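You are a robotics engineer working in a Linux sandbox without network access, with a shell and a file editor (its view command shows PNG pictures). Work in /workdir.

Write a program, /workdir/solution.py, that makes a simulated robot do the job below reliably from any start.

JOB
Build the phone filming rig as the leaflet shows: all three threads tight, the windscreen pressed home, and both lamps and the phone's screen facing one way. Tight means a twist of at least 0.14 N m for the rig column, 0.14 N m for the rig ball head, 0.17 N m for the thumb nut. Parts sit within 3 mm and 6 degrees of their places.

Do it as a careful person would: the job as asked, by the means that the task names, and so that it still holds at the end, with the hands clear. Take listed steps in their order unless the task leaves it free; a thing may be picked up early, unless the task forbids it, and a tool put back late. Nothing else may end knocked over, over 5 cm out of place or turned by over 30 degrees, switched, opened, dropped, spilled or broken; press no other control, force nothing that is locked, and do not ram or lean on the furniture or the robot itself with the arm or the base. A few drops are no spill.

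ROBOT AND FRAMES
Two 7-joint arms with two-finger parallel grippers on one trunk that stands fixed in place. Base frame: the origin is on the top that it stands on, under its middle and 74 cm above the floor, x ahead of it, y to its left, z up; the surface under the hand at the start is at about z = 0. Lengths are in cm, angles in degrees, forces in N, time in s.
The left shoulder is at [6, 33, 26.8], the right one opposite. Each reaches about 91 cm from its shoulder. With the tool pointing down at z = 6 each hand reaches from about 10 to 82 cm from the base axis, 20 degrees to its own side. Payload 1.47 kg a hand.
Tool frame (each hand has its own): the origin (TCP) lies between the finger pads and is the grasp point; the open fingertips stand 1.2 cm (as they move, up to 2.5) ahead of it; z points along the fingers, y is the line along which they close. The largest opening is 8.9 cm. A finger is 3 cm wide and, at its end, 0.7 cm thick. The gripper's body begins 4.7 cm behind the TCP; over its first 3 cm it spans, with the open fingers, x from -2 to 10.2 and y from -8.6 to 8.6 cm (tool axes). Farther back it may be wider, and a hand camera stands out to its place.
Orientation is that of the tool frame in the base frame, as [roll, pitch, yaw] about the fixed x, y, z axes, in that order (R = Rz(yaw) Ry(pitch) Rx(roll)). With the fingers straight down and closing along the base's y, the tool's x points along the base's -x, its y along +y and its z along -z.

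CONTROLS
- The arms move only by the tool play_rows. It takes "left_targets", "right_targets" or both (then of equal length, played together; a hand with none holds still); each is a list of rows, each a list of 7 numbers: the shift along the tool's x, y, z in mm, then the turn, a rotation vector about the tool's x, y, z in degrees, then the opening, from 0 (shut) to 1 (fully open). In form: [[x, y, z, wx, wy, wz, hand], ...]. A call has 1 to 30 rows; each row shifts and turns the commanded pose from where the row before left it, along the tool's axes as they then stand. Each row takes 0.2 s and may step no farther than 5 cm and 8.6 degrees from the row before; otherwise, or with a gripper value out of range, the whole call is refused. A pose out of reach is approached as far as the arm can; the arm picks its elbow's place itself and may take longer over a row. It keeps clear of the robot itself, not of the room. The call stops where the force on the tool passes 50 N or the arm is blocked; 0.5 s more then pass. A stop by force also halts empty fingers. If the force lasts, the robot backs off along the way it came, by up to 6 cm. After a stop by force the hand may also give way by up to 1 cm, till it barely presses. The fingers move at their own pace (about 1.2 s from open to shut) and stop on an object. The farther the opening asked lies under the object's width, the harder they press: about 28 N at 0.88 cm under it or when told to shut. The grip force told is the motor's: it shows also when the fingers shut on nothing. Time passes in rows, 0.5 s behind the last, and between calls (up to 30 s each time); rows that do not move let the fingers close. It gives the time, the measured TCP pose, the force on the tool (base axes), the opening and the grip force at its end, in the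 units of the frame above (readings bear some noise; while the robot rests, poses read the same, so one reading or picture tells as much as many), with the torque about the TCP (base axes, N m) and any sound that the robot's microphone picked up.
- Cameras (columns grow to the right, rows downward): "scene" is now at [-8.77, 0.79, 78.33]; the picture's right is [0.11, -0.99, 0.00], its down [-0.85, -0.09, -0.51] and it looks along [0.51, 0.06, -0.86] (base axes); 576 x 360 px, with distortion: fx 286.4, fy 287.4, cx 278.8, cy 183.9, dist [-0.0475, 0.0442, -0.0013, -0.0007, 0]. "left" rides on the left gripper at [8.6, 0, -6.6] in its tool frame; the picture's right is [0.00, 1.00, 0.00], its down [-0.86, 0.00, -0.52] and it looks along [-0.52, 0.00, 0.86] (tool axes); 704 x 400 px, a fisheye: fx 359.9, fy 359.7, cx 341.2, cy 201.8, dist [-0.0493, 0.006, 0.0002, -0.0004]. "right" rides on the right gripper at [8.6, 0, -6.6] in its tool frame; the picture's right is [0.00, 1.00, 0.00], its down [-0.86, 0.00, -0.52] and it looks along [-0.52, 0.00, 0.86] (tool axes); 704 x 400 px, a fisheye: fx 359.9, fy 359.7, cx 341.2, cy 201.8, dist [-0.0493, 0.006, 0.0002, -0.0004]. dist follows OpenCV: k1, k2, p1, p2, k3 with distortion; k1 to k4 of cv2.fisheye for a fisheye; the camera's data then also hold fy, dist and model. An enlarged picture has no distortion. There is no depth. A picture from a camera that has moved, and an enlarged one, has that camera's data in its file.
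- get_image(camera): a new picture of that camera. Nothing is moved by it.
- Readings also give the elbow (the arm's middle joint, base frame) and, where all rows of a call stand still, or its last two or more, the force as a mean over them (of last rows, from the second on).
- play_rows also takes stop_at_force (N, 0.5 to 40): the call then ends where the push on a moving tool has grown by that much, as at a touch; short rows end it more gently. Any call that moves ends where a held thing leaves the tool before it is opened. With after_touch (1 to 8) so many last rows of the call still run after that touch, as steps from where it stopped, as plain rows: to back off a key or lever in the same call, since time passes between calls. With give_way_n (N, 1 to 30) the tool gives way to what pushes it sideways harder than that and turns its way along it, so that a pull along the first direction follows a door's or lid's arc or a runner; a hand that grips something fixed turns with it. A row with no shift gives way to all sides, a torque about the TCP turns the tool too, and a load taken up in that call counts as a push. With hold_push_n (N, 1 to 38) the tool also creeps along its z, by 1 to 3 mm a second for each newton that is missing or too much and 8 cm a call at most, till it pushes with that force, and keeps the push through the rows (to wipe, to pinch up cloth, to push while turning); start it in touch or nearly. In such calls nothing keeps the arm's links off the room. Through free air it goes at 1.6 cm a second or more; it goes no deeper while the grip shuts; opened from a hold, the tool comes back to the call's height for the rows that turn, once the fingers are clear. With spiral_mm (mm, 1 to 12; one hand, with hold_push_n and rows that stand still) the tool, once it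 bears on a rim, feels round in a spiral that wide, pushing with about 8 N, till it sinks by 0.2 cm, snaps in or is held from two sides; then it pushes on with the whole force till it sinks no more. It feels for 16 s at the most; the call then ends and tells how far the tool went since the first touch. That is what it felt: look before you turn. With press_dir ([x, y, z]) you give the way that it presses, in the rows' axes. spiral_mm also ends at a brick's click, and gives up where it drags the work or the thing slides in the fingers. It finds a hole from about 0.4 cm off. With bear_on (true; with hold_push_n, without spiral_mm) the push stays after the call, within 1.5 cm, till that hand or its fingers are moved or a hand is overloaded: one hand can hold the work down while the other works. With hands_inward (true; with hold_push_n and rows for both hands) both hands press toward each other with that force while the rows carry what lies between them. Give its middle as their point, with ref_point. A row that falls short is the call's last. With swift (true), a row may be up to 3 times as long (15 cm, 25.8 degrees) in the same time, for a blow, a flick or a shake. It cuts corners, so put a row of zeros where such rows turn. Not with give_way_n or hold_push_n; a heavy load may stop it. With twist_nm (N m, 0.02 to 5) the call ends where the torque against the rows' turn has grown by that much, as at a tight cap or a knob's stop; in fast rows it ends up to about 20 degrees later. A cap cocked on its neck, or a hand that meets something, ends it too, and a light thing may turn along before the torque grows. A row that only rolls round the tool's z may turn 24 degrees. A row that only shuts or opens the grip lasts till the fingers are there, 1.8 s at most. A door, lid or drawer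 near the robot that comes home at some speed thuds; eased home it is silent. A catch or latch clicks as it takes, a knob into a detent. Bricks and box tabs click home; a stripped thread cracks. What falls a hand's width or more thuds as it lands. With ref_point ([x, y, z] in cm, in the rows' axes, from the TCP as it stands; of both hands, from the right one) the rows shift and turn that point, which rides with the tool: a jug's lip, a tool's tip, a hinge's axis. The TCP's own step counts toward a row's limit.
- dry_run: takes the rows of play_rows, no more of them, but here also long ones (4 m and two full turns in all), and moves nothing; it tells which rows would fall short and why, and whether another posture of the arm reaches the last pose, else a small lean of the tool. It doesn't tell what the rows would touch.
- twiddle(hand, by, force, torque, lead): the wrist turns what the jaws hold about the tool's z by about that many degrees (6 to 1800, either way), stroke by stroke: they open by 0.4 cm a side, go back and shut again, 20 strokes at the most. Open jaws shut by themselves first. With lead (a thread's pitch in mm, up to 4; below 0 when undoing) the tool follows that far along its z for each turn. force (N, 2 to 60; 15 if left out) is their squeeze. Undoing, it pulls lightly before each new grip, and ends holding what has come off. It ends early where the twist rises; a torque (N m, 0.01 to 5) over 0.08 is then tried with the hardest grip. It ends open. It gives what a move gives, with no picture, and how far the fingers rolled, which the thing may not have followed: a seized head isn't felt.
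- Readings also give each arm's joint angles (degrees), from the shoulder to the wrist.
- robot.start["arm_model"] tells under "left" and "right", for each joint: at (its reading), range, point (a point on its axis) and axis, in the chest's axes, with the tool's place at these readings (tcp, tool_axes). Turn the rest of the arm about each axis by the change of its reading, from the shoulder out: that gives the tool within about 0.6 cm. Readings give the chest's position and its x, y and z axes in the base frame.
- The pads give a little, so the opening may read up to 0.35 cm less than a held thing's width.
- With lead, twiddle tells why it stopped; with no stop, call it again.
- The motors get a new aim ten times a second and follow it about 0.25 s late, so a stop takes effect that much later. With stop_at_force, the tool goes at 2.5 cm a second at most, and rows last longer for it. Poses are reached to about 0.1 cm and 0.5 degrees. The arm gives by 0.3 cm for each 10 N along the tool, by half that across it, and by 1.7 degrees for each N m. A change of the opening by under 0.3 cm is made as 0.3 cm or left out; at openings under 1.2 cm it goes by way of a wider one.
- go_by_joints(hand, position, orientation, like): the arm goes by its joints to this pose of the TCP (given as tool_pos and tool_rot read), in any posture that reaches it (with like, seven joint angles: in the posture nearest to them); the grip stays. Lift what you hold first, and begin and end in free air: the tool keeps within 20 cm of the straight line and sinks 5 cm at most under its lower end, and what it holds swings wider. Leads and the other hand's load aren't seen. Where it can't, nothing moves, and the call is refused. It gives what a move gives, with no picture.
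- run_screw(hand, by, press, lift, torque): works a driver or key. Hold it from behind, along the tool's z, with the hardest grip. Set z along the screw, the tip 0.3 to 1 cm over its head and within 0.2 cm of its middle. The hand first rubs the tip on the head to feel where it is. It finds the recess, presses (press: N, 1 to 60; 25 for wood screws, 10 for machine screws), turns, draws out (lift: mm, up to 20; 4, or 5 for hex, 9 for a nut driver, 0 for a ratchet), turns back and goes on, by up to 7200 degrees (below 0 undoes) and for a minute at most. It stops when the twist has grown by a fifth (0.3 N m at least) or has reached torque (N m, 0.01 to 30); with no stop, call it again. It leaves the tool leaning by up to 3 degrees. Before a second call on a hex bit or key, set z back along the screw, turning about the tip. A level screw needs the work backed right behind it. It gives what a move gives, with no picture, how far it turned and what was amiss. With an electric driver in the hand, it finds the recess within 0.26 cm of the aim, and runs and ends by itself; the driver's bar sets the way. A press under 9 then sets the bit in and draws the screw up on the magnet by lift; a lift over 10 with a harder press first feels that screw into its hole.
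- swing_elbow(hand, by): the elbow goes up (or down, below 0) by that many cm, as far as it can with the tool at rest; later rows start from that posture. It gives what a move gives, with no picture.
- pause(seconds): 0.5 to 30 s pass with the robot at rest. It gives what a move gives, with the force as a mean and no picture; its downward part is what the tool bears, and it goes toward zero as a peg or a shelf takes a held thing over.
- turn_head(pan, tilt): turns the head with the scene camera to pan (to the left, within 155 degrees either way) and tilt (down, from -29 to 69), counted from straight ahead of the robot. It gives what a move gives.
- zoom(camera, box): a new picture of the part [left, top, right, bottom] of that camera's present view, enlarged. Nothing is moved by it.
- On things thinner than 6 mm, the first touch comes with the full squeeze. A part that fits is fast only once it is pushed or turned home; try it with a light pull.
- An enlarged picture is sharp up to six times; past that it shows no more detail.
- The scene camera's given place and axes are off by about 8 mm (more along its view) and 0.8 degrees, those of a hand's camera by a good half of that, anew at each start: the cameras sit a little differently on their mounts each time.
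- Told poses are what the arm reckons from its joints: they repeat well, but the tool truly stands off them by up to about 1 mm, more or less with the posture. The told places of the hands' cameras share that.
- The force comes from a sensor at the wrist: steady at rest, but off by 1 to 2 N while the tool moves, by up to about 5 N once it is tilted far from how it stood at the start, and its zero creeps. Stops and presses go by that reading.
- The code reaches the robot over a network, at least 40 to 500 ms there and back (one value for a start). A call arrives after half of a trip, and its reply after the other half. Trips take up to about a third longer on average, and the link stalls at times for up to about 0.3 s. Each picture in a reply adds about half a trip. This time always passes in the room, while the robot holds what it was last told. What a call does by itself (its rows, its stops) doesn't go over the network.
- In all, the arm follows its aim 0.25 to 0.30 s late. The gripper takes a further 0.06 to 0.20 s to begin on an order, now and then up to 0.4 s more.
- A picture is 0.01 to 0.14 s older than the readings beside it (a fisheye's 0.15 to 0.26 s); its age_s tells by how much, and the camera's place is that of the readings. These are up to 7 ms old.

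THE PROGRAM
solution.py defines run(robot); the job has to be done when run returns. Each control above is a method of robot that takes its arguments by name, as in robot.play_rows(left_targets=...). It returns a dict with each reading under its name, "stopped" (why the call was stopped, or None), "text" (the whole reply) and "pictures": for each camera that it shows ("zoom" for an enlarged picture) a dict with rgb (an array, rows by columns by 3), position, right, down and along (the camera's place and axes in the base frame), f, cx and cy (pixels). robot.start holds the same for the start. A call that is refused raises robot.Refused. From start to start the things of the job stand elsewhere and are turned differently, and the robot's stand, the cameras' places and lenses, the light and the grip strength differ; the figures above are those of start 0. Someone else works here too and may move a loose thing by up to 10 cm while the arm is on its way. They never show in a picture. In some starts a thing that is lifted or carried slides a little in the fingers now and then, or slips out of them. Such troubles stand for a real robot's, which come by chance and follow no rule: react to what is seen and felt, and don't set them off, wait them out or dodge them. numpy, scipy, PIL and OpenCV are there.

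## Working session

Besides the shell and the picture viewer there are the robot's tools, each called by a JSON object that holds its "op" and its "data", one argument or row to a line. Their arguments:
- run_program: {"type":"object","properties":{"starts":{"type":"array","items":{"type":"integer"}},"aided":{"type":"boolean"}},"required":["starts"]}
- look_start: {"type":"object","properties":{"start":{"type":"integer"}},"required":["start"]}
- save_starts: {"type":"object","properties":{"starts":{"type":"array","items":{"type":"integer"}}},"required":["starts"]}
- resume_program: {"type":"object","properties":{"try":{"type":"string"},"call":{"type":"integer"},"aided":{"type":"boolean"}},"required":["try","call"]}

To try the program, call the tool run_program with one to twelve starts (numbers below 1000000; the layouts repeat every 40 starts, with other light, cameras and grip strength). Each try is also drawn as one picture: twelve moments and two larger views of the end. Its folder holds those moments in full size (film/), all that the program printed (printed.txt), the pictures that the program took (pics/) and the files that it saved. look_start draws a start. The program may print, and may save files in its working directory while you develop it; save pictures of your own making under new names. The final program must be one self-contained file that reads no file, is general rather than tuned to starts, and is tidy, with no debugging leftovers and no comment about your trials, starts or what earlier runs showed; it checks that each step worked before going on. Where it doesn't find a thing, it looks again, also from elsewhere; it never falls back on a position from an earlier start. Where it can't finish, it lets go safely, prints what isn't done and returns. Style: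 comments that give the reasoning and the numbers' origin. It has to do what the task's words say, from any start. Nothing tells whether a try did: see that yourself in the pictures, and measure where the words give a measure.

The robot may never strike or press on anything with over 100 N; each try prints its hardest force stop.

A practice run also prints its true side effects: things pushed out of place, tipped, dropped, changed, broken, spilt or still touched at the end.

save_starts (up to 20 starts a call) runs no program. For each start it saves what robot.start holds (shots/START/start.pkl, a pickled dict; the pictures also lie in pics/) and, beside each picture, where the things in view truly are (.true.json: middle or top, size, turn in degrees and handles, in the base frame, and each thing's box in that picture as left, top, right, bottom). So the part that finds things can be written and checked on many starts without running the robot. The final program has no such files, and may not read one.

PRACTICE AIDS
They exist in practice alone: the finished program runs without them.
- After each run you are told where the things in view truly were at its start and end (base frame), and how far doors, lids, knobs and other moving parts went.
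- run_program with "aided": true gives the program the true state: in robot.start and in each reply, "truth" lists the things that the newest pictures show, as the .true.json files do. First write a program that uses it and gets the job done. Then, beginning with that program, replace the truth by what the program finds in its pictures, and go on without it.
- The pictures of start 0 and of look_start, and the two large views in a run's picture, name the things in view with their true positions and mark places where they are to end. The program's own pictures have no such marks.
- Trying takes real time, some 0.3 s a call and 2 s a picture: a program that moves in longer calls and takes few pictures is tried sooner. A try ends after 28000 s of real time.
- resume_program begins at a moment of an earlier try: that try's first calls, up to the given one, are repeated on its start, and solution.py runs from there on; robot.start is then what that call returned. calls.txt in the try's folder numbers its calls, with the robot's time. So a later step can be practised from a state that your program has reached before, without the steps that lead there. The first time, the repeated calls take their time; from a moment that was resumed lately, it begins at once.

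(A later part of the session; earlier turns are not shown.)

```bash
cd /workdir && cat src/30_arm.py
```

```text
# ---------------------------------------------------------------- the arms

FULL_WIDTH = 8.9
ROW_UNITS = np.repeat([10, 180 / np.pi], 3)  # rows are in mm and degrees
PARKED = np.radians([-50, -40, 0, 110, 0, 70, 0])
CAMERA = pose((8.65, 0, -6.62), turn("y", -31.15)[:3, :3] @ turn("z", 90)[:3, :3])  # in the tool's frame
# The post that carries the head, as balls (x, y, z, radius): foot, bracket and pole.
POST = np.array([[0, 0, 3, 6], [0, 0, 10, 7]] + [[-1, 0, z, 3.5] for z in range(18, 84, 6)], float)
ARM_TO_ARM = 5.5  # the robot refuses to bring one arm nearer than this to the other


class Trouble(Exception):
    """A step did not work out.  It may be tried again, after a look round the point `where`."""

    def __init__(self, what, where=None):
        super().__init__(what)
        self.where = where


class NoWay(Trouble):
    """The arm can't get to a pose."""


def fingertip(width):
    """How far the fingertips stand ahead of the TCP: they swing on links 5.47 cm long."""
    return math.sqrt(5.47 ** 2 - (3.5 - (FULL_WIDTH - width) / 2) ** 2) - 3.0


def gripper_boxes(width):
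    """The gripper as boxes (low and high corner) in the tool's frame.  The first four are the fingers."""
    tip, y = fingertip(width), width / 2
    finger = [[(-1.6, y, tip - 4), (1.6, y + 0.7, tip)], [(-1.6, y, tip - 4.2), (1.6, y + 1.35, tip - 0.9)],
              [(-1.4, y, tip - 6), (1.4, y + 2.2, tip - 3.8)], [(-0.7, y, -8.6), (0.7, 0.4 * width + 5.2, -3.2)]]
    sides = [b for lo, hi in finger for b in ([lo, hi], [(lo[0], -hi[1], lo[2]), (hi[0], -lo[1], hi[2])])]
    body = [[(-2.7, -5.1, -9), (2.9, 5.1, -4.6)], [(-3.8, -5.3, -18), (3.8, 5.3, -9)],
            [(-5.7, -2, -12), (-3, 2, -8.2)], [(7.2, -1.4, -10), (11, 1.4, -6.4)], [(3, -0.6, -13), (8, 0.6, -8.5)]]
    return np.array(sides + body, float)


def gripper_body(T, width):
    """The fingers, a little enlarged, for what they hide in a picture."""
    grown = gripper_boxes(width)[:9] + [[-0.08] * 3, [0.08] * 3]
    return Body(Shape(*[("gripper", box(*b.T)) for b in grown]), T)


def box_distance(points, boxes):
    """Signed distances, points by boxes."""
    d = np.maximum(boxes[:, 0] - points[:, None], points[:, None] - boxes[:, 1])
    return np.linalg.norm(np.maximum(d, 0), axis=2) + np.minimum(d.max(2), 0)


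def box_floor(T, boxes):
    """The height of each box's lowest corner."""
    return T[2, 3] + np.minimum(boxes[:, 0] * T[2, :3], boxes[:, 1] * T[2, :3]).sum(1)


class Arm:
    """One arm's kinematics, from the model that the robot tells.  Joint angles are in radians here."""

    def __init__(self, start, side):
        model, chest = start["arm_model"][side], pose(start["chest position"], np.array(start["chest axes"]).T)
        self.zero, (self.low, self.high) = np.radians(model["at"]), np.radians(model["range"]).T
        self.points, self.axes = apply(chest, model["point"]), unit(model["axis"]) @ chest[:3, :3].T
        self.tool = chest @ pose(model["tcp"], Rotation.from_matrix(np.array(model["tool_axes"]).T).as_matrix())
        self.cross = np.array([np.cross(np.eye(3), a) for a in self.axes])
        self.shoulder = self.points[0]
        # The room round the arm's foot that the robot keeps the hands out of, as balls (x, y, z, radius).
        self.foot = np.array([[1.5, 0, 0, 7], [1.5, 0, 5.2, 7], [1.5, 0, 10.5, 5.7], [0, 0, 16, 6]]) + [*self.shoulder[:2], 0, 0]
        self.roll_sense = np.sign(self.axes[6] @ self.tool[:3, 2])  # the last joint's, about the tool's z

    def forward(self, q):
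        """For rows of joint angles: the tool's poses, and a point on and the direction of each axis."""
        R, t = np.tile(np.eye(3), (len(q), 1, 1)), np.zeros((len(q), 3))
        points, axes = np.empty((2, len(q), 7, 3))
        for j, K in enumerate(self.cross):
            points[:, j], axes[:, j] = R @ self.points[j] + t, R @ self.axes[j]
            d = (q[:, j] - self.zero[j])[:, None, None]
            R = R @ (np.eye(3) + np.sin(d) * K + (1 - np.cos(d)) * (K @ K))
            t = points[:, j] - R @ self.points[j]
        T = np.tile(np.eye(4), (len(q), 1, 1))
        T[:, :3, :3], T[:, :3, 3] = R, t
        return T @ self.tool, points, axes

    def descend(self, goals, q, steps=30):
        """Damped least squares from these postures, with the elbow drawn upward; also which arrived."""
        low, high = self.low + 0.08, self.high - 0.08
        low[3] = 0.5  # not quite stretched
        for i in range(steps):
            T, points, axes = self.forward(q)
            error = np.hstack([(goals[:, :3, 3] - T[:, :3, 3]) / 30,
                               Rotation.from_matrix(goals[:, :3, :3] @ T[:, :3, :3].transpose(0, 2, 1)).as_rotvec()])
            J = np.concatenate([np.cross(axes, T[:, None, :3, 3] - points) / 30, axes], 2).transpose(0, 2, 1)
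            pull = -q * [0, 0, 0.3, 0, 0.03, 0, 0] * (i < steps - 6)
            solved = np.linalg.solve(J @ J.transpose(0, 2, 1) + 1e-3 * np.eye(6), error[..., None] - J @ pull[..., None])
            d = (J.transpose(0, 2, 1) @ solved)[..., 0] + pull
            q = np.clip(q + d * np.minimum(1, 0.5 / abs(d).max(1, keepdims=True).clip(1e-9)), low, high)
        return q, np.linalg.norm(error, axis=1) < 2e-3

    def strain(self, q):
        """Grows as a posture nears a joint's limit, a stretched arm, a hanging elbow or a wrist that is bent back."""
        room = np.minimum(q - self.low, self.high - q)
        return ((np.maximum(0.6 - room, 0) ** 2).sum(-1) * 6 + 3 * np.maximum(0.9 - q[..., 3], 0) ** 2
                + abs(q[..., 2]) + 0.15 * abs(q[..., 4]) + np.maximum(0.25 - q[..., 5], 0) + 0.05 * abs(q[..., 6]))

    def solve(self, goals, near=None):
        """The best posture for each pose, and its strain (inf where the pose is out of reach)."""
        goals = np.array(goals)
        wrists = [(0, 70)] if (goals[:, 2, 2] < -0.9).all() else [(0, 70), (80, 60), (-80, 60), (0, -10)]
        seeds = np.radians([[0, -10, 0, 100, a, b, c] for a, b in wrists for c in (-120, 0, 120)])
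        q = np.tile(seeds, (len(goals), 1, 1))
        to_wrist = goals[:, :3, 3] - 22 * goals[:, :3, 2] - self.shoulder
        q[..., 0] = (np.arctan2(to_wrist[:, 1], to_wrist[:, 0]) * self.axes[0, 2])[:, None]
        q, arrived = self.descend(np.repeat(goals, len(seeds), 0), q.reshape(-1, 7))
        cost = np.where(arrived, self.strain(q), np.inf)
        if near is not None:
            cost = cost + 0.1 * abs(q - near).max(1)
        best = cost.reshape(len(goals), -1).argmin(1) + len(seeds) * np.arange(len(goals))
        return q[best], cost[best]

    def balls(self, q):
        """The arm as balls (x, y, z, radius): 1 for the shoulder, 4 upper arm, 5 forearm, 3 wrist."""
        T, points, axes = (a[0] for a in self.forward(q[None]))
        shoulder, elbow, wrist = points[1], points[3], points[5]
        flange = T[:3, 3] - 19 * T[:3, 2]
        bend = wrist + axes[4] * ((elbow - wrist) @ axes[4])  # the forearm is cranked at the elbow
        return np.array([[*shoulder, 8]] + [[*(shoulder + (elbow - shoulder) * s), 7.5] for s in (0.25, 0.5, 0.75, 1)]
                        + [[*(bend + (wrist - bend) * s), r] for s, r in ((0, 7), (0.25, 6), (0.5, 5.5), (0.75, 6), (1, 6.5))]
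                        + [[*flange, 4.5], [*(flange - 6 * T[:3, 2]), 5], [*((flange + wrist) / 2), 5]])


def ball_gap(a, b):
    return (np.linalg.norm(a[:, None, :3] - b[:, :3], axis=2) - a[:, None, 3] - b[:, 3]).min()


def ball_box_gap(balls, T, boxes):
    return (box_distance(apply(inv(T), balls[:, :3]), boxes).min(1) - balls[:, 3]).min()


class Room:
    """What an arm has to keep clear of: points on the things, balls for the rest of the robot, and a floor."""

    def __init__(self, arm, bodies, balls, floor):
        self.clouds = [(b.middle(), b.shape.radius, b.cloud()) for b in bodies]
        self.arm, self.balls, self.floor = arm, balls, floor

    def near(self, centre, radius):
        found = [c for m, r, c in self.clouds if np.linalg.norm(m - centre) < r + radius]
        points = np.concatenate(found) if found else np.empty((0, 3))
        return points[((points - centre) ** 2).sum(1) < radius ** 2]

    def box_gap(self, T, boxes, limit=5.0):
        """Least distance from boxes in the frame T to the things and the robot, up to a limit."""
        lo, hi = boxes[:, 0].min(0), boxes[:, 1].max(0)
        back = inv(T)
        points = apply(back, self.near(apply(T, (lo + hi) / 2), np.linalg.norm(hi - lo) / 2 + limit))
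        points = points[((points > lo - limit) & (points < hi + limit)).all(1)]
        gap = ball_box_gap(np.concatenate([self.balls, self.arm.foot]), T, boxes)
        return min(limit, gap, box_distance(points, boxes).min() if len(points) else limit)

    def hand_gap(self, T, width):
        """The gripper's clearance.  Only the fingers may come close to the table."""
        boxes = gripper_boxes(width)
        return min(self.box_gap(T, boxes), box_floor(T, boxes[4:]).min())

    def load_gap(self, body):
        return self.box_gap(body.T, np.array([[c.min(0), c.max(0)] for c in body.shape.corners]))

    def arm_gap(self, q, T, width):
        """The arm's clearance from the things, the table, the rest of the robot and itself."""
        balls = self.arm.balls(q)
        gap = min(ball_gap(balls[1:], self.balls), ball_gap(balls[8:], np.concatenate([self.arm.foot, balls[:2]])) + 1,
                  ball_box_gap(balls[:5], T, gripper_boxes(width)), (balls[:, 2] - balls[:, 3]).min())
        for *centre, radius in balls[1:]:
            points = self.near(np.array(centre), radius + 5)
            if len(points):
                gap = min(gap, np.linalg.norm(points - centre, axis=1).min() - radius)
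        return gap


class Router:
    """Finds a hand's way from one posture to another, as legs that are straight in joint space."""

    SWEEP = np.array([70, 70, 50, 60, 35, 35, 18])  # how many cm the hand moves at most for a radian of each joint

    def __init__(self, hand):
        self.hand, self.arm, self.room = hand, hand.arm, hand.room()
        self.refused = []  # the legs that the robot would not go
        self.end_gaps, self.checked = {}, {}

    def leg_is_free(self, a, b, margin):
        """Whether a leg keeps a margin, or as much of it as the route's ends allow."""
        if any(np.allclose(leg, (a, b), atol=0.02) for leg in self.refused):
            return False
        key = frozenset((a.tobytes(), b.tobytes())), margin
        if key not in self.checked:
            n = int(abs(b - a) @ self.SWEEP / min(margin + 1, 4)) + 2
            first, last = (self.end_gaps.get(q.tobytes(), np.inf) - 0.3 for q in (a, b))
            self.checked[key] = all(self.hand.gap_at(self.room, a + (b - a) * i / n)
                                    >= min(margin, first + 0.3 * i, last + 0.3 * (n - i))
                                    for i in np.random.default_rng(0).permutation(n + 1))
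        return self.checked[key]

    def is_free(self, route, margin=0.7):
        return all(self.leg_is_free(a, b, margin) for a, b in itertools.pairwise(route))

    def ways_out(self, q):
        """Ways from a posture into the open: upward or back along the tool, and on to a tucked one."""
        T = self.arm.forward(q[None])[0][0]
        aside = [shift(z=z - T[2, 3]) @ T for z in (24, 31, 38, 46) if z > T[2, 3] + 3] + [T @ shift(z=-8)]
        found, arrived = self.arm.descend(np.array(aside), np.tile(q, (len(aside), 1)))
        tucked = np.array([q[0], -0.7, 0, 1.7, 0, 0.85, q[6]])  # tool down, close in and about 50 cm up
        return [[q], [q, tucked]] + [[q, via] + more for via in found[arrived] for more in ([], [tucked])]

    def find(self, start, goal):
        self.end_gaps = {q.tobytes(): self.hand.gap_at(self.room, q) for q in (start, goal)}
        ways = self.ways_out(start), self.ways_out(goal)
        routes = sorted((out + back[::-1] for out, back in itertools.product(*ways)),
                        key=lambda r: sum(0.8 + abs(b - a).max() for a, b in itertools.pairwise(r)))
        for margin, route in itertools.product((3.0, 1.5, 0.7), routes):
            if self.is_free(route, margin):
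                return route
        route = self.grow([[way for way in side if self.is_free(way)] for side in ways])
        for i in range(len(route) - 2, 0, -1):  # cuts the corners that it can
            if self.is_free([route[i - 1], route[i + 1]], 1.5):
                del route[i]
        return route

    def grow(self, ways):
        """For tight places: adds random steps to the ways from both ends till two of them can be joined."""
        rng = np.random.default_rng(len(self.refused))
        for i in range(1500):
            mine, theirs = ways[i % 2], ways[1 - i % 2]
            way = mine[rng.integers(len(mine))]
            T = self.arm.forward(way[-1][None])[0][0]
            aim = shift(*rng.normal([3, 0, 3], 6)) @ T @ twist_pose(rng.normal(0, [0, 0, 0, 0.2, 0.2, 0.6]))
            (q,), _ = self.arm.descend(aim[None], way[-1][None], 6)
            if self.hand.gap_at(self.room, q) > 0.7 and self.is_free([way[-1], q]):
                mine.append(way + [q])
                nearest = min(theirs, key=lambda w: abs(w[-1] - q) @ self.SWEEP)
                route = (mine[-1] + nearest[::-1])[::-1 if i % 2 else 1]
                if self.is_free(route):
                    return route
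        raise NoWay("there is no free way for the arm")


class Hand:
    """One arm with its gripper and camera."""

    def __init__(self, job, side):
        self.job, self.side, self.arm = job, side, Arm(job.robot.start, side)
        self.opening = 1.0
        self.held = None  # the part in the fingers
        self.hold = None  # its pose in the tool's frame
        self.grip = self.origin = None  # how and where it was taken
        self.depth_error = None  # what the camera gets wrong about its distance
        self.table_colour = None
        self.mount = np.eye(4)  # how the camera truly sits against its told pose
        self.lens = job.robot.start["pictures"][side]
        # The tool's pose is followed row by row and renewed with each picture, since a picture's
        # told pose is steadier than the readings.  `bias` is what the readings differ from it by.
        self.bias = np.zeros(3)
        self.T = self.told()

    def reading(self, name):
        return self.job.readings[f"{self.side}_{name}"]

    def told(self):
        return pose(self.bias + self.reading("tool_pos"),
                    Rotation.from_euler("xyz", self.reading("tool_rot"), degrees=True).as_matrix())

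    @property
    def q(self):
        return np.radians(self.reading("joint angles"))

    @property
    def width(self):
        return self.reading("width")

    @property
    def force(self):
        return np.array(self.reading("ft_force"))

    def room(self, without=(), planning=False):
        """All that this hand has to avoid.  A plan counts on the other arm being parked by then."""
        other = self.job.other(self)
        q = PARKED if planning else other.q
        T = other.arm.forward(q[None])[0][0]
        hand = [[*apply(T, p), r] for p, r in (((0, 0, -2), 7), ((0, 0, -9), 11))]
        bodies = [b for b in self.job.bodies() if b is not self.held and b not in without]
        balls = np.concatenate([other.arm.balls(q), hand]) + [0, 0, 0, ARM_TO_ARM]
        return Room(self.arm, bodies, np.concatenate([POST, other.arm.foot, balls]), self.job.floor)

    def command(self, name, expected=None, **arguments):
        """Calls a control that moves the tool, and keeps track of the tool and its load."""
        reply = self.job.call(name, **arguments)
        self.T = self.told()
        if expected is not None and not reply["stopped"]:
            distance, angle = apart(self.T, expected)
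            if distance < 0.25 and angle < 0.6:
                self.T = expected
        part = self.held
        if part:
            part.T = self.T @ self.hold
            if reply["stopped"]:
                self.rest(1.5 if "left the tool" in reply["stopped"] else 0.5)  # empty fingers need 1.2 s to shut
            if not part.lost and not self.grip.holds(self.width):
                part.lost = True
                if self.width < 0.15:  # else it still hangs in them, in some other way
                    self.held = None
                raise Trouble(f"the {part.name} slipped", part.middle())
        return reply

    # -- straight moves

    def play(self, rows, **options):
        """Plays rows, thirty to a call, and gives the last reply."""
        for i in range(0, len(rows), 30):
            chunk, expected = np.array(rows[i:i + 30], float), self.T
            for row in chunk:
                expected = expected @ twist_pose(row / ROW_UNITS)
            options[self.side + "_targets"] = [row + [self.opening] for row in chunk.tolist()]
            reply = self.command("play_rows", None if "hold_push_n" in options else expected, **options)
            if reply["stopped"]:
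                break
        return reply

    def rows_to(self, goal, step):
        """Rows of at most `step` cm along a straight line, with a gentle beginning and end."""
        distance, angle = apart(self.T, goal)
        n = max(1, math.ceil(max(distance / step, angle / 7.0)))
        shares = np.ones(n) if n < 3 or step < 1 else np.concatenate([[0.35, 0.7], np.ones(n - 2), [0.65, 0.3]])
        whole = pose_twist(inv(self.T) @ goal)
        poses = [twist_pose(whole * s) for s in np.concatenate([[0], np.cumsum(shares) / shares.sum()])]
        return [pose_twist(inv(a) @ b) * ROW_UNITS for a, b in zip(poses, poses[1:])]

    def slide(self, goal, step=2.0, **options):
        """Moves straight to a pose; whether it went all the way."""
        return not self.play(self.rows_to(goal, step), **options)["stopped"]

    def go(self, goal, step=2.0):
        if not self.slide(goal, step):
            raise Trouble("the arm was stopped on its way")

    def approach(self, goal, step, force):
        """Feels its way straight to a pose, if the robot says that it can; whether nothing was in the way."""
        row = [*pose_twist(inv(self.T) @ goal) * ROW_UNITS, self.opening]
        if "fall short" in self.job.call("dry_run", **{self.side + "_targets": [row]})["text"]:
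            raise NoWay("the arm can't go straight on")
        return self.slide(goal, step, stop_at_force=force)

    def set_width(self, width):
        self.opening = float(np.clip(width / FULL_WIDTH, 0, 1))
        self.play(np.zeros((1, 6)))

    def rest(self, seconds=0.5):
        """Waits, and gives the mean force."""
        self.job.call("pause", seconds=seconds)
        return self.force

    # -- long moves

    def gap_at(self, room, q, T=None):
        T = self.arm.forward(q[None])[0][0] if T is None else T
        width = max(self.width, self.opening * FULL_WIDTH)
        gaps = [room.hand_gap(T, width), room.arm_gap(q, T, width), T[2, 3] - 3 - room.floor]
        if self.held:
            load = Body(self.held.shape, T @ self.hold)
            gaps += [room.load_gap(load), apply(load.T, load.shape.all_corners)[:, 2].min()]
        return min(gaps)

    def travel(self, goal, like=None):
        """Goes to a pose by the joints, around whatever is in the way, if possible in a posture like the one given."""
        (q,), (arrived,) = ([None], [False]) if like is None else self.arm.descend(goal[None], like[None], 12)
        if not arrived:
            (q,), (strain,) = self.arm.solve([goal], self.q)
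            if not np.isfinite(strain):
                raise NoWay("a pose is out of reach")
        router = Router(self)
        if self.gap_at(router.room, q) < 0.3:
            raise NoWay("a pose is too close to something")
        for _ in range(4):
            route = router.find(self.q, q)
            for a, b in itertools.pairwise(route):
                if not self._leg(a, b, goal if b is route[-1] else None):
                    router.refused += [(a, b), (self.q, b)]
                    break
            else:
                return
        raise NoWay("the robot refuses every way")

    def go_to_first(self, poses):
        """Travels to the first of these poses that can be reached with room to spare; whether there was one."""
        room = self.room()
        for T, q, strain in zip(poses, *self.arm.solve(poses, self.q)):
            if strain < 4 and self.gap_at(room, q) > 1.5:
                try:
                    self.travel(T, q)
                    return True
                except NoWay:
                    pass
        return False

    def _leg(self, a, b, goal=None):
        """One straight way in joint space, in pieces short enough that the robot takes no other; whether it went.

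        Where the wrist is nearly straight, the robot refuses long pieces of a way that it goes in short ones.
        """
        length = abs((b - a) / [1.2, 1.2, 1.2, 1.4, 1.4, 1.4, 7]).max()
        if length < 1:
            T = self.arm.forward(b[None])[0][0] if goal is None else goal
            try:
                reply = self.command("go_by_joints", hand=self.side, position=(T[:3, 3] - self.bias).tolist(),
                                     orientation=Rotation.from_matrix(T[:3, :3]).as_euler("xyz", degrees=True).tolist(),
                                     like=np.degrees(b).tolist())
            except self.job.robot.Refused:
                if length < 0.1:
                    return False
            else:
                if reply["stopped"]:
                    raise Trouble("the arm was stopped on its way")
                return True
        return self._leg(a, (a + b) / 2) and self._leg((a + b) / 2, b, goal)

    def park(self):
        """Draws the arm in, high and turned to its own side, out of the other's way."""
        if abs(self.q - PARKED)[:6].max() > 0.2:
            q = np.append(PARKED[:6], np.clip(self.q[6], -1.5, 1.5))
            self.travel(self.arm.forward(q[None])[0][0], q)

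    # -- pictures

    def look(self, points, margin=1.0):
        """An enlarged picture that takes in these points and `margin` cm around them."""
        c = apply(inv(self.T @ CAMERA @ self.mount), np.atleast_2d(points))
        angle = np.arctan2(np.hypot(c[:, 0], c[:, 1]), c[:, 2])
        bent = angle * (1 + self.lens["dist"][0] * angle ** 2)  # the fisheye's leading term
        uv = unit(c[:, :2]) * bent[:, None] * self.lens["f"] + [self.lens["cx"], self.lens["cy"]]
        pad = margin * self.lens["f"] / np.linalg.norm(c, axis=1).min()
        return self.zoom((uv.min(0) + uv.max(0)) / 2, (uv.max(0) - uv.min(0)).max() / 2 + pad)

    def zoom(self, centre, half):
        """The enlarged picture is always a square, also where the box has to be cut to fit the view."""
        size = np.array(self.lens["rgb"].shape[1::-1], float)
        half = float(np.clip(half, size[0] / 12, 0.38 * size[0]))
        centre = np.clip(centre, [half, 20], size - [half, 20])
        reach = np.array([half, min(half, centre[1], size[1] - centre[1])])
        self.rest()  # the picture is up to a quarter of a second old
        picture = self.job.call("zoom", camera=self.side, box=np.concatenate([centre - reach, centre + reach]).tolist())
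        view = View(picture["pictures"]["zoom"], self.mount)
        self.T = view.told @ inv(CAMERA)
        self.bias += 0.3 * (self.T - self.told())[:3, 3]
        if self.held:
            self.held.T = self.T @ self.hold
        view.gripper = gripper_body(self.T, self.width)
        return view

    def look_down(self, eyes):
        """A wide picture straight down from the first of these places that the camera can reach, or None.

        Comes with the robot's balls, which hide some of the table in it.
        """
        self.job.other(self).park()
        poses = [pose(eye) @ turn("z", heading(eye - self.arm.shoulder) + swing - 90) @ DOWN @ inv(CAMERA)
                 for eye in np.array(eyes, float) for swing in (0, 60, -60)]
        if not self.go_to_first(poses):
            return None
        view = self.zoom([self.lens["cx"], self.lens["cy"]], 250)
        return view, np.concatenate([POST] + [b for hand in self.job.hands for b in (hand.arm.foot, hand.arm.balls(hand.q)[:10])])
```

```bash
cd /workdir && cat dev/fake.py dev/offl.py dev/drop.py dev/e22.py; cat src/15_parts.py; sed -n 1,100p src/10_shape.py
```

```text
"""kinematic fake: fake.py layouts..."""
import offl
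from offl import *
class Kin(FakeRobot):
    def __init__(s,n):
        super().__init__(n); s.r={k:v for k,v in s.start.items() if k not in('pictures',)}; s.arm={h:Arm(s.start,h) for h in('left','right')}; s.r['t']=0; s.job=None; s.bad=[]
        s.q={h:np.radians(s.r[h+'_joint angles']) for h in s.arm}; s.sync()
    def sync(s,**k):
        for h,a in s.arm.items():
            T=a.forward(s.q[h][None])[0][0]; s.r[h+'_tool_pos']=T[:3,3].tolist(); s.r[h+'_tool_rot']=Rotation.from_matrix(T[:3,:3]).as_euler('xyz',degrees=True).tolist(); s.r[h+'_joint angles']=np.degrees(s.q[h]).tolist()
        return {**s.r,'stopped':None,'text':'',**k}
    def dry_run(s,**k): return dict(text='ok')
    def pause(s,seconds): s.r['t']+=seconds+.3; return s.sync()
    def go_by_joints(s,hand,position,orientation,like):
        T=pose(position,Rotation.from_euler('xyz',orientation,degrees=True).as_matrix()); q,ok=s.arm[hand].descend(T[None],np.radians(like)[None],6)
        o='left' if hand=='right' else 'right'; ob=s.arm[o].balls(s.q[o])
        for u in np.linspace(0,1,12)[1:]:
            qq=s.q[hand]+(q[0]-s.q[hand])*u; TT=s.arm[hand].forward(qq[None])[0][0]
            if min(ball_gap(s.arm[hand].balls(qq)[1:],ob),(box_distance(apply(inv(TT),ob[:,:3]),gripper_boxes(5)).min(1)-ob[:,3]).min())<5: raise s.Refused('other arm')
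        s.r['t']+=1.5+abs(q[0]-s.q[hand]).max(); s.q[hand]=q[0]; return s.sync()
    def play_rows(s,**k):
        for h,a in s.arm.items():
            rows=k.get(h+'_targets')
            if rows:
                T=a.forward(s.q[h][None])[0][0]; q=s.q[h][None]
                for i,r in enumerate(rows):
                    T=T@twist_pose(np.array(r[:6])/ROW_UNITS)
                    if i%6==5 or i==len(rows)-1:
                        q,ok=a.descend(T[None],q,6)
                        if not ok[0]: s.bad.append('short'); note('SHORT',h,T[:3,3],np.degrees(q[0]).round())
                s.q[h]=q[0]; w=rows[-1][6]*FULL_WIDTH; hand=s.job.hands[h=='right']
                s.r[h+'_width']=max(w,s.job.move.grip.width) if s.job.move and s.job.move.hand is hand else w; s.r['t']+=.2*len(rows)+.8
        return s.sync()
class DummyFit:
    def __init__(s,views,body,*a): s.T=body.T; s.quality=s.newest=1.; s.count=0
class DV: pass
def zoom(s,c,h):
    v=DV(); v.gripper=gripper_body(s.T,s.width); v.eye=(s.T@CAMERA)[:3,3]; s.job.robot.r['t']+=1.5; return v
def fasten(job,step,hand,goal):
    p=hand.held
    if p.name in THREADS:
        hand.go(shift(z=1.2)@goal@inv(hand.hold)); wind_back(hand,-170); turn_held(hand,320); wind_back(hand,0)
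    else: hand.go(goal@inv(hand.hold))
    open_hand(hand); p.T=goal; draw_back(hand,p)
def fb(job,hand): job.parts['bar'].T=job.parts['bar'].T@turn('z',-8)
def la(job,p): note('LOOK AGAIN')
offl.Fit=DummyFit; Hand.zoom=zoom; offl.screw_on=offl.press_on=offl.set_in=fasten; offl.find_bar_again=fb; offl.look_again=la
_pd=offl.put_down
def pd(job,hand,goal,q):
    _s=Hand.slide
    def sl(s,g,step=2.,**o): return _s(s,shift(z=.5)@g if o.get('stop_at_force')==2.5 else g,step,**o)
    Hand.slide=sl
    try: _pd(job,hand,goal,q)
    finally: Hand.slide=_s
offl.put_down=pd; offl.check_way_round=lambda *a: None
def dr(job,move):
    hand=move.hand; job.other(hand).park(); hand.set_width(0); tool=shift(z=.7)@move.part.T@move.grip.T; hand.travel(tool@shift(z=-3),move.q[0]); hand.go(tool); hand.go(shift(z=.7)@move.goal@move.grip.T); move.part.T=move.goal; hand.go(hand.T@shift(z=-4)); note('PRINT','drag',lean(hand.T@DOWN))
offl.drag=dr
offl.print=lambda *a: note('PRINT',*a)
def one(n,verbose=False):
    DEV['quiet']=not verbose; DEV['n']=0; LOG.clear(); r=Kin(n); job=r.job=truth_job(n,r); t=time.time()
    for h in job.hands: r.q[h.side]=PARKED.copy()
    job.readings=r.sync()
    for h in job.hands: h.T=h.told()
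    choose_bar_yaw(job); build(job)
    let_go_safely(job)
    s=''
    for l in LOG:
        w=l.split('] ',1)[1].split()
        if w[0] in('FIT','SHIFT'):
            i=[x in('left','right') for x in w].index(True); s+=' %s%s:%s%.1f'%('>' if w[0]=='SHIFT' else '',''.join(x[:3] for x in w[1:i])[:4],w[i][0].upper(),float(w[i+1]))
        elif w[0] in('PRINT','SHORT','REFUSED'):
            m=' {'+' '.join(w[1:]).replace('Fitting the ','').replace('there is ','')[:50]+'}'
            if not s.endswith(m): s+=m
    _print(n,'OK' if len(job.done)==12 else 'FAIL','%.0fs'%(time.time()-t),'yaw%d'%job.bar_yaw,s,flush=True); return job
_print=offl._print
if __name__=='__main__':
    for n in sys.argv[1:]: one(int(n),len(sys.argv)==2 and 'V' in os.environ)
import sys,glob,os; sys.path.insert(0,'/workdir/dev')
for _f in sorted(glob.glob('/workdir/src/*.py'))+['/workdir/dev/devlib.py']: exec(compile(open(_f).read(),_f,'exec'))
DEV['save']=False
ALL=pickle.load(open('/workdir/dev/allT.pkl','rb'))
class FakeRobot:
    class Refused(Exception): pass
    def __init__(s,n): s.start=pickle.load(open(f'/workdir/shots/{n}/start.pkl','rb'))
def load_ck(f): return restore(FakeRobot(0),base64.b64encode(zlib.compress(open(f,'rb').read())))
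NAMES={'cross bar':'bar','video lamp':'lamp','white lamp filter':'white filter','orange lamp filter':'orange filter','phone cradle':'cradle','teal phone':'phone','rig microphone':'microphone','rig column':'column','rig ball head':'ball head','thumb nut':'nut','foam windscreen':'windscreen','weighted rig base':'base'}
def from_truth(job,truth):
    for t in truth:
        if t['name']=='leaflet':
            if t['centre'][0]<85: leaf=Body(LEAFLET,shift(*t['centre'][:2])@turn('z',t['yaw']))
            continue
        n=NAMES[t['name']]
        if n=='lamp': n='lamp 1' if job.parts['lamp 1'].lost else 'lamp 2'
        p=job.parts[n]; T=pose(t['centre'])@turn('z',t['yaw']+(90 if n=='windscreen' else 0))@turn('x',t['tilt'])@shift(*-p.shape.middle)
        if n=='ball head': T=T@shift(-.45,0,0)
        T[2,3]+=(-apply(T,p.shape.all_corners)[:,2].min()) if n not in RACK else 0
        p.T,p.lost=T,False
    job.fixed=[leaf,Body(EMPTY_RACK,job.parts['orange filter'].T@shift(0,.5,-1.6)),Body(PARTITION,leaf.T@shift(y=12))]
    L=apply(inv(leaf.T),np.dstack([GRID,0*GRID[...,0]])); b=job.parts['base'].T[:2,3]
    job.table=(L[...,1]<11)&(GRID[...,0]>0)&(abs(GRID[...,1]-b[1])<45); job.calibrated=True
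    for foot in [np.zeros(3)]+[h.arm.shoulder for h in job.hands]: job.table&=np.linalg.norm(GRID-foot[:2],axis=2)>8
def truth_job(n,robot=None):
    job=Job(robot or FakeRobot(n%40)); from_truth(job,ALL[n%40]); return job

DROPS={}; RNG=np.random.default_rng(0)
_take=take
def take(job,move):
    _take(job,move); part,hand=move.part,move.hand
    if DROPS.get(part.name,0)>0:
        DROPS[part.name]-=1
        if DROPS[part.name]%2: return
        d=unit(unit((move.goal-part.T)[:3,3]*[1,1,0])*RNG.uniform(.3,1.5)+UP); v=RNG.uniform(1.2,2.8); n=6; k=RNG.integers(1,4)
        room=hand.room()
        for i in range(1,n+1):
            T=shift(*(d*v*i))@hand.T
            if min(room.hand_gap(T,hand.grip.open),room.load_gap(Body(part.shape,T@hand.hold)))<1: d=UP; v=1.0
        row=list(hand.T[:3,:3].T@d*v*10)+[0,0,0]
        hand.held=None; part.lost=True; part.T=shift(*(d*v*(k+1)))@part.T
        hand.command('play_rows',**{hand.side+'_targets':[row+[0 if i<k else hand.grip.open/FULL_WIDTH] for i in range(n)]}); hand.opening=hand.grip.open/FULL_WIDTH
        note('DEVDROP',part.name,d,v,k); hand.rest(1)
        raise Trouble(f'the {part.name} was dropped on purpose',part.middle())
def finish(job):
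    try: build(job)
    finally:
        let_go_safely(job)
        print('done',len(job.done))

_run=run
def run(robot):
    global RNG
    RNG=np.random.default_rng(int(abs(sum(robot.start['left_tool_pos'])+sum(robot.start['right_tool_pos']))*100)+SEED)
    for s in STEPS:
        if RNG.random()<PDROP: DROPS[s.part]=1+(s.part in('column','ball head','windscreen') and RNG.random()<.5)
    note('DROPS',DROPS); _run(robot)
SEED=0; PDROP=.45


# ---------------------------------------------------------------- the parts
#
# All sizes were measured on close pictures of the parts.  A part's z axis points up on the finished
# rig and starts at its underside; the lamps, the cradle and the phone face -y.

def both_sides(corners):
    return ("black", corners), ("black", corners * [-1, 1, 1])


def stud(low, high, radius):
    return "steel", lathe((low, radius), (high - 0.1, radius), (high, radius - 0.1), sides=16)


FOOT = ("black", box(1.3, 1.3, (0, 1.7), 0.05))  # its square socket takes a peg
PEGS = (-14.5, -6.4, 6.4, 14.5)
BALL_HEAD = (("black", lathe((0, 1.66), (0.08, 1.75), (3.1, 1.75), (3.63, 1.33))),
             ("steel", lathe((3.5, 1.18), (3.9, 1.18), (4.3, 1.04), (4.62, 0.77), (4.83, 0.42), sides=24)),
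             ("steel", lathe((4.83, 0.42), (5.35, 0.42), sides=16)),
             ("black", lathe((5.35, 1.9), (5.45, 1.98), (6.05, 1.98), (6.15, 1.9))), stud(6.15, 7.9, 0.28))
SHAPES = {
    "base": Shape(("black", lathe((0, 6.9), (0.1, 7.0), (1.27, 7.0), (1.6, 6.65), sides=96)),
                  ("black", lathe((1.6, 1.5), (2.0, 1.5))), stud(2.0, 2.7, 0.39)),
    "column": Shape(("black", lathe((0, 1.2), (0.05, 1.24), (0.9, 1.24))),
                    ("steel", lathe((0.9, 1.2), (6.0, 1.2))), stud(6.0, 6.7, 0.39)),
    # The ball head's side knob may point anywhere, so it is kept clear of but not matched.
    "ball head": Shape(*BALL_HEAD, unseen=lathe((1.4, 2.95), (2.8, 2.95))),
    "bar": Shape(("steel", box(16.2, 1.4, (0, 1.2), 0.05)),
                 *[("brass", np.concatenate([box(0.5, 0.5, (1.2, 2.22)), box(0.35, 0.35, (1.2, 2.4))]) + [x, 0, 0])
                   for x in PEGS]),
    # The nut's eight lobes stand about 0.6 mm in and out of this mean radius.
    "nut": Shape(("brass", lathe((0, 0.68), (0.06, 0.75), (0.75, 0.75))),
                 ("blue", lathe((0.75, 0.7), (0.88, 1.17), (1.97, 1.17), (2.1, 0.85))), accuracy=0.06),
    "lamp": Shape(FOOT, ("black", box(2.9, (-1.0, 1.2), (1.7, 6.7), 0.12)),
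                  *both_sides(box((2.6, 2.9), (-1.6, -1.0), (2.0, 6.7), 0.04)),
                  *both_sides(box((2.2, 2.6), (-1.6, -1.4), (2.0, 6.6))),
                  ("black", box(2.9, (-1.6, -1.0), (1.7, 2.0), 0.04)),
                  ("panel", box(2.4, (-1.02, -0.98), (2.3, 6.25)))),
    "cradle": Shape(FOOT, ("black", box(4.05, (-0.68, 0.9), (1.7, 2.2), 0.08)),
                    ("black", box(4.05, (0.48, 0.9), (2.2, 7.0), 0.1)),
                    *both_sides(box((3.66, 4.05), (-0.68, 0.48), (2.2, 6.2), 0.04)),
                    *both_sides(box((3.15, 3.66), (-0.68, -0.48), (2.2, 6.05)))),
    "microphone": Shape(FOOT, ("black", lathe((1.7, 0.95), (5.2, 0.95))),
                        ("steel", lathe((5.2, 0.95), (7.3, 0.95), (7.6, 0.72)))),
    "windscreen": Shape(("red", lathe((0, 1.7), (3.15, 1.7), (3.83, 1.58), (4.39, 1.18), (4.7, 0.47)))),
    "phone": Shape(("teal", np.concatenate([
        apply(shift(x, 0, z) @ turn("x", 90), lathe((-0.43, 0.7), (-0.31, 0.8), (0.31, 0.8), (0.43, 0.7), sides=16))
        for x in (-2.8, 2.8) for z in (0.8, 14.0)])),
        ("screen", box(3.2, (-0.44, -0.42), (0.4, 14.4))), ("screen", box((0.85, 3.05), (0.42, 0.44), (11.8, 14.2)))),
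    **{colour + " filter": Shape((colour, np.concatenate([box(2.55, 0.15, (0.12, 4.7)), box(2.43, 0.07, (0, 4.7))])),
                                 (colour, box(1.1, 0.15, (4.7, 6.4)))) for colour in ("white", "orange")},
}

# Where the wooden rack holds its things.
RACK = {"white filter": shift(0, -4.5, 1.6), "orange filter": shift(0, -0.5, 1.6), "phone": shift(0, 4.0, 0.6)}
EMPTY_RACK = Shape(("wood", box(4.8, 6.0, (0, 2.6))))
# The leaflet is a card that leans on a prop, and a partition stands behind it.
LEAFLET = Shape(("paper", np.array([[x, y, z] for x in (-21, 21) for y, z in ((-9.65, 0), (9.65, 0), (3.7, 26.5))])),
                accuracy=0.3)
PARTITION = Shape(("paper", box(80, (0, 0.2), (0, 36))))


# ---------------------------------------------------------------- solid models

def box(x, y, z, bevel=0.0):
    """Corners of a box.  Each extent is (low, high) or a half width; edges may be bevelled."""
    lo, hi = np.array([e if np.ndim(e) else (-e, e) for e in (x, y, z)], float).T
    signs = np.array(list(itertools.product((-1, 1), repeat=3)))
    inner = (lo + hi) / 2 + signs * ((hi - lo) / 2 - bevel)
    if not bevel:
        return inner
    ways = unit([w for w in itertools.product((0, 1), repeat=3) if 0 < sum(w) < 3])
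    return np.concatenate([inner + signs * w * bevel for w in ways])


def lathe(*profile, sides=32):
    """Corners of a body of revolution about z, from (z, radius) pairs."""
    a = np.arange(sides) * 2 * np.pi / sides
    grow = 2 / (1 + np.cos(np.pi / sides))  # the polygon then has the circle's mean radius
    return np.concatenate([np.c_[r * grow * np.cos(a), r * grow * np.sin(a), np.full(sides, z)]
                           for z, r in profile])


class Shape:
    """A union of convex pieces, each given as (colour, corners) and right to within `accuracy`.

    An `unseen` piece is only an obstacle.
    """

    def __init__(self, *pieces, unseen=None, accuracy=0.03):
        self.accuracy = accuracy
        self.colours = [colour for colour, _ in pieces]
        self.corners = [np.asarray(c, float) for _, c in pieces]
        self.all_corners = np.concatenate(self.corners)
        self.planes, self.balls, self.triangles, volumes = [], [], [], []
        ends, faces, owner = [], [], []
        for k, c in enumerate(self.corners):
            hull = ConvexHull(c)
            self.planes.append(np.unique(hull.equations.round(5), axis=0))
            middle = (c.min(0) + c.max(0)) / 2
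            self.balls.append((middle, np.linalg.norm(c - middle, axis=1).max()))
            self.triangles.append(c[hull.simplices])
            volumes.append(hull.volume)
            for v in range(3):
                other = hull.neighbors[:, v]
                bent = (hull.equations[:, :3] * hull.equations[other, :3]).sum(1) < 0.99999
                keep = bent & (np.arange(len(other)) < other)
                ends.append(c[np.delete(hull.simplices, v, 1)[keep]])
                faces.append(np.stack([hull.equations[keep], hull.equations[other[keep]]], 1))
                owner.append(np.full(keep.sum(), k))
        self.ends, self.faces, self.owner = map(np.concatenate, (ends, faces, owner))
        if unseen is not None:
            self.triangles.append(unseen[ConvexHull(unseen).simplices])
        self.sharp = (self.faces[:, 0, :3] * self.faces[:, 1, :3]).sum(1) < 0.5
        self.middle = (self.all_corners.min(0) + self.all_corners.max(0)) / 2
        self.centroid = np.average([middle for middle, _ in self.balls], 0, volumes)
        self.radius = np.linalg.norm(self.all_corners - self.middle, axis=1).max()
        self._cloud = None

    def cloud(self):
        """Points on the surface, close enough together that no finger fits between them."""
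        if self._cloud is None:
            gap = 0.5 if self.radius < 20 else 1.5
            points = []
            for a, b, c in np.concatenate(self.triangles):
                n = int(max(np.linalg.norm(b - a), np.linalg.norm(c - a)) / gap) + 1
                i, j = np.nonzero(np.add.outer(np.arange(n + 1), np.arange(n + 1)) <= n)
                points.append(a + np.outer(i / n, b - a) + np.outer(j / n, c - a))
            points = np.concatenate([self.all_corners] + points)
            self._cloud = points[np.unique((points / gap).round(), axis=0, return_index=True)[1]]
        return self._cloud

    def contour(self, eye, gap, creases):
        """Points, directions and pieces of the edges that an eye would see on each piece alone."""
        front = self.faces[..., :3] @ eye + self.faces[..., 3] > 0
        rim = front[:, 0] != front[:, 1]
        use = rim | (front.all(1) & self.sharp & creases)
        a, b = self.ends[use, 0], self.ends[use, 1]
        seen = np.linalg.norm(np.cross(b - a, unit(a - eye)), axis=1)
        total = np.concatenate([[0], np.cumsum(seen)])
        at = np.arange(gap / 2, total[-1], gap)
        k = np.searchsorted(total, at) - 1
        points = a[k] + (b - a)[k] * ((at - total[k]) / seen[k])[:, None]
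        return points, unit(b - a)[k], self.owner[use][k], rim[use][k]

    def cast(self, eye, rays):
        """How far each ray runs to the shape (inf for a miss), and which piece it meets."""
        depth, piece = np.full(len(rays), np.inf), np.full(len(rays), -1)
        for k, (planes, (middle, radius)) in enumerate(zip(self.planes, self.balls)):
            to = middle - eye
            near = np.nonzero(to @ to - np.maximum(rays @ to, 0) ** 2 < radius ** 2)[0]
            if not len(near):
                continue
            slope = rays[near] @ planes[:, :3].T
            t = -(planes[:, :3] @ eye + planes[:, 3]) / np.where(abs(slope) < 1e-12, 1e-12, slope)
            enter = np.where(slope < 0, t, -np.inf).max(1)
            leave = np.where(slope < 0, np.inf, t).min(1)
            hit = (enter < leave) & (enter > 0) & (enter < depth[near] - 1e-4)
            depth[near[hit]], piece[near[hit]] = enter[hit], k
        return depth, piece
```

```bash
cd /workdir && cat src/48_survey.py
```

```text
# ---------------------------------------------------------------- surveying the table

# Where the left camera looks down from; the right one mirrors it.  At this height the gripper
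# passes over the leaflet and the partition, and the views overlap on all of the table.
STATIONS = ((14, 68, 52), (34, 44, 52), (36, 10, 52), (20, 12, 52))
MORE_STATIONS = ((24, 56, 50), (46, 28, 50), (44, -8, 50), (26, -6, 50), (14, 14, 50))
# The big things come first, so that a small one is not taken for a piece of them.
BY_SIZE = ("bar", "phone", "lamp 1", "lamp 2", "cradle", "ball head", "microphone", "column", "windscreen",
           "orange filter", "white filter", "nut")
# What a part may fall onto: the table, the rack, the base or a filter's slot, and the phone's slot.
LEVELS = (0, 2.6, 1.6, 0.6)


def tour(job, stations):
    """Wide pictures from both hands, each as (hand, view, the robot's balls)."""
    shots = []
    for hand, side in zip(job.hands, (1, -1)):
        hand.set_width(FULL_WIDTH)
        for x, y, z in stations:
            shot = hand.look_down([(x, side * y, z)])
            if shot:
                shots.append((hand, *shot))
    return shots


def sightings_of(shots):
    """Shots as sightings, by the cameras' mounts as they are known by now."""
    for hand, view, _ in shots:
        view.T = view.told @ hand.mount
        if hand.table_colour is None:
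            hand.table_colour = table_colour([v for h, v, _ in shots if h is hand])
    return [Sighting(view, hand.table_colour, balls) for hand, view, balls in shots]


def map_table(job, sightings):
    """The grid points within the outline of the bare table, but for those under the robot."""
    bare = cv2.morphologyEx((Chart(sightings, []).layer(0)[1] > 0.8).astype(np.uint8), cv2.MORPH_OPEN, np.ones((3, 3)))
    _, labels, stats, _ = cv2.connectedComponentsWithStats(bare)
    largest = labels == 1 + stats[1:, cv2.CC_STAT_AREA].argmax()
    table = cv2.fillConvexPoly(np.zeros_like(bare), cv2.convexHull(cv2.findNonZero(largest.astype(np.uint8))), 1) > 0
    for foot in [np.zeros(3)] + [hand.arm.shoulder for hand in job.hands]:
        table &= np.linalg.norm(GRID - foot[:2], axis=2) > 8
    return table


def partition_behind(leaflet, table):
    """The partition stands along that edge of the table which the leaflet has its back to."""
    points = np.concatenate([GRID[table], apply(leaflet.T, leaflet.shape.all_corners)[:, :2]])
    middle, back = points.mean(0), heading(leaflet.T[:3, 1])
    distance, yaw = min((((points - middle) @ turn("z", a)[:2, 0]).max(), a) for a in back + np.arange(-20, 21))
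    return Body(PARTITION, shift(*middle) @ turn("z", yaw - 90) @ shift(y=distance))


def find_furniture(job, sightings):
    """Finds the leaflet, the partition, the base and the rack with its things; whether all were there."""
    job.table, job.fixed = map_table(job, sightings), []
    full_rack = joined([Body(EMPTY_RACK, np.eye(4))] + [Body(SHAPES[name], T) for name, T in RACK.items()]).shape
    found = []
    for shape, spins in ((LEAFLET, 1), (SHAPES["base"], 360), (full_rack, 1)):
        chart = Chart(sightings, found[:], job.table)
        if job.calibrated:
            score, T = chart.find(shape, [np.eye(4)], spins)
        else:  # the views may be a cm apart as yet, so that only the colours count
            score, T = chart.guesses(shape, np.eye(4), 360 / spins, 1)[0]
            score -= 0.5
        note("furniture", score, T[:2, 3] if T is not None else None)
        if score < 0.35:
            return False
        found.append(Body(shape, shift(*T[:2, 3]) @ turn("z", heading(T[:3, 0]))))
    leaflet, base, rack = found
    if leaflet.T[:2, 1] @ (leaflet.T - base.T)[:2, 3] < 0:  # it faces the work
        leaflet.T = leaflet.T @ turn("z", 180)
    job.fixed = [leaflet, Body(EMPTY_RACK, rack.T), partition_behind(leaflet, job.table)]
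    for name, T in {"base": base.T, **{name: rack.T @ T for name, T in RACK.items()}}.items():
        job.parts[name].T, job.parts[name].lost = T, False
    return True


def search(job, sightings, least, fallen=False):
    """Looks for the lost parts in these sightings; whether none is left."""
    table = cv2.dilate(job.table.astype(np.uint8), np.ones((17, 17))) > 0  # shadows can eat into its outline
    for part in (job.parts[name] for name in BY_SIZE):
        if part.lost:
            chart = Chart(sightings, job.bodies(), table, part.mistaken)
            poses = [shift(z=z) @ T for z in (LEVELS if fallen else [0]) for T in part.rests]
            score, T = chart.find(part.shape, poses, 360 if part.kind in ROUND else len(part.spins))
            note("search", part.name, score, T[:3, 3] if T is not None else None, lean(T) if T is not None else None)
            part.askew = fallen and (score < 0.75 or apply(T, part.shape.all_corners)[:, 2].min() > 0.35)
            if fallen and score < 0.85:
                loose, askew = chart.find_askew(part.shape, poses)
                note("askew", loose, apply(askew, part.shape.middle), askew[2, :3])
                if loose > score + 0.08:  # with more freedom any fit gets a little better
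                    score, T, part.askew = loose, askew, True
            if score <= least:
                continue
            if part.kind == "phone" and T[2, 1] < -0.5:
                # Its screen looks the same from both ends.  It topples over its lower edge, or else keeps its heading.
                T = min(T, Body(part.shape, T).flipped("y"),
                        key=lambda A: np.linalg.norm((A - part.T)[:3, 3]) - 10 * A[:3, 2] @ part.T[:3, 2])
            part.T, part.lost = T, False
    return not any(part.lost for part in job.parts.values())


def survey(job):
    """Finds all things, and calibrates both cameras on the way."""
    job.floor = 36  # the partition's height, until it is known where things stand
    for hand in job.hands:
        hand.go(shift(z=max(job.floor + 8 - hand.T[2, 3], 1)) @ hand.T, 3.5)
    shots = tour(job, STATIONS)
    if not find_furniture(job, sightings_of(shots)):
        shots += tour(job, MORE_STATIONS)
        if not find_furniture(job, sightings_of(shots)):
            raise Trouble("the leaflet, the base or the rack can't be found")
    job.floor = 6  # the fingertips then pass over the parts, which are not known yet
    base = job.parts["base"]
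    for hand in job.hands:
        job.other(hand).park()
        calibrate(hand, base, [b for b in job.bodies() if b is not base])
    job.calibrated, sightings = True, sightings_of(shots)
    if not (find_furniture(job, sightings) and search(job, sightings, 0.6)):
        sightings = sightings_of(shots + tour(job, MORE_STATIONS))
        if not find_furniture(job, sightings):
            raise Trouble("the leaflet, the base or the rack can't be found")
        search(job, sightings, 0.45)
    job.floor = 0


def review(job, sightings):
    """Checks that the rig and the loose parts are where they were; gives the parts that are not."""
    rig = [part for part in job.parts.values() if part.fitted]
    whole = joined(rig)
    chart = Chart(sightings, [b for b in job.bodies() if b not in rig], job.table)
    score, T = chart.confirm(whole.shape, whole.T)
    note("review rig", score)
    if score is not None and score < 0.5:
        score, T = max((score, T), chart.find(whole.shape, [np.eye(4)], 1 if job.parts["bar"].fitted else 360),
                       key=lambda found: found[0])
    if score is not None and score > 0.4:
        move_along(rig, shift(*T[:2, 3]) @ turn("z", heading(T[:3, 0])) @ inv(whole.T))
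    gone = []
    for part in job.parts.values():
        if part.fitted or part.lost:
            continue
        if any(T is part.T for T in part.mistaken):
            gone.append(part)
        elif part.name not in RACK:  # seen from above, these are too thin to be sure of
            score, T = Chart(sightings, [b for b in job.bodies() if b is not part]).confirm(part.shape, part.T)
            note("review", part.name, score)
            if score is not None and score < 0.35:
                gone.append(part)
    return gone


def look_again(job, point):
    """Looks round a point for what has been moved or dropped, and then, if need be, all over the table."""
    hand = min(job.hands, key=lambda h: abs(np.linalg.norm((point - h.arm.shoulder)[:2]) - 42))
    hand.set_width(FULL_WIDTH)
    way = pose(point * [1, 1, 0]) @ turn("z", heading(point - hand.arm.shoulder))
    near = [hand.look_down([apply(way, (x * share, y * share, z)) for share in (1, 0.4) for z in (42, 52)])
            for x, y in ((-8, 14), (-8, -14), (8, 0))]
    shots, doubtful = [(hand, *shot) for shot in near if shot], set()
    for stations, least in (((), 0.6), (STATIONS, 0.55), (MORE_STATIONS, 0.4)):
        shots += tour(job, stations) if stations else []
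        if shots:
            sightings = sightings_of(shots)
            for part in review(job, sightings):
                part.lost = True
                doubtful.add(part)
            if search(job, sightings, least, fallen=True):
                return
    for part in doubtful:  # it is nowhere else, so a close look will tell
        part.lost = False
```

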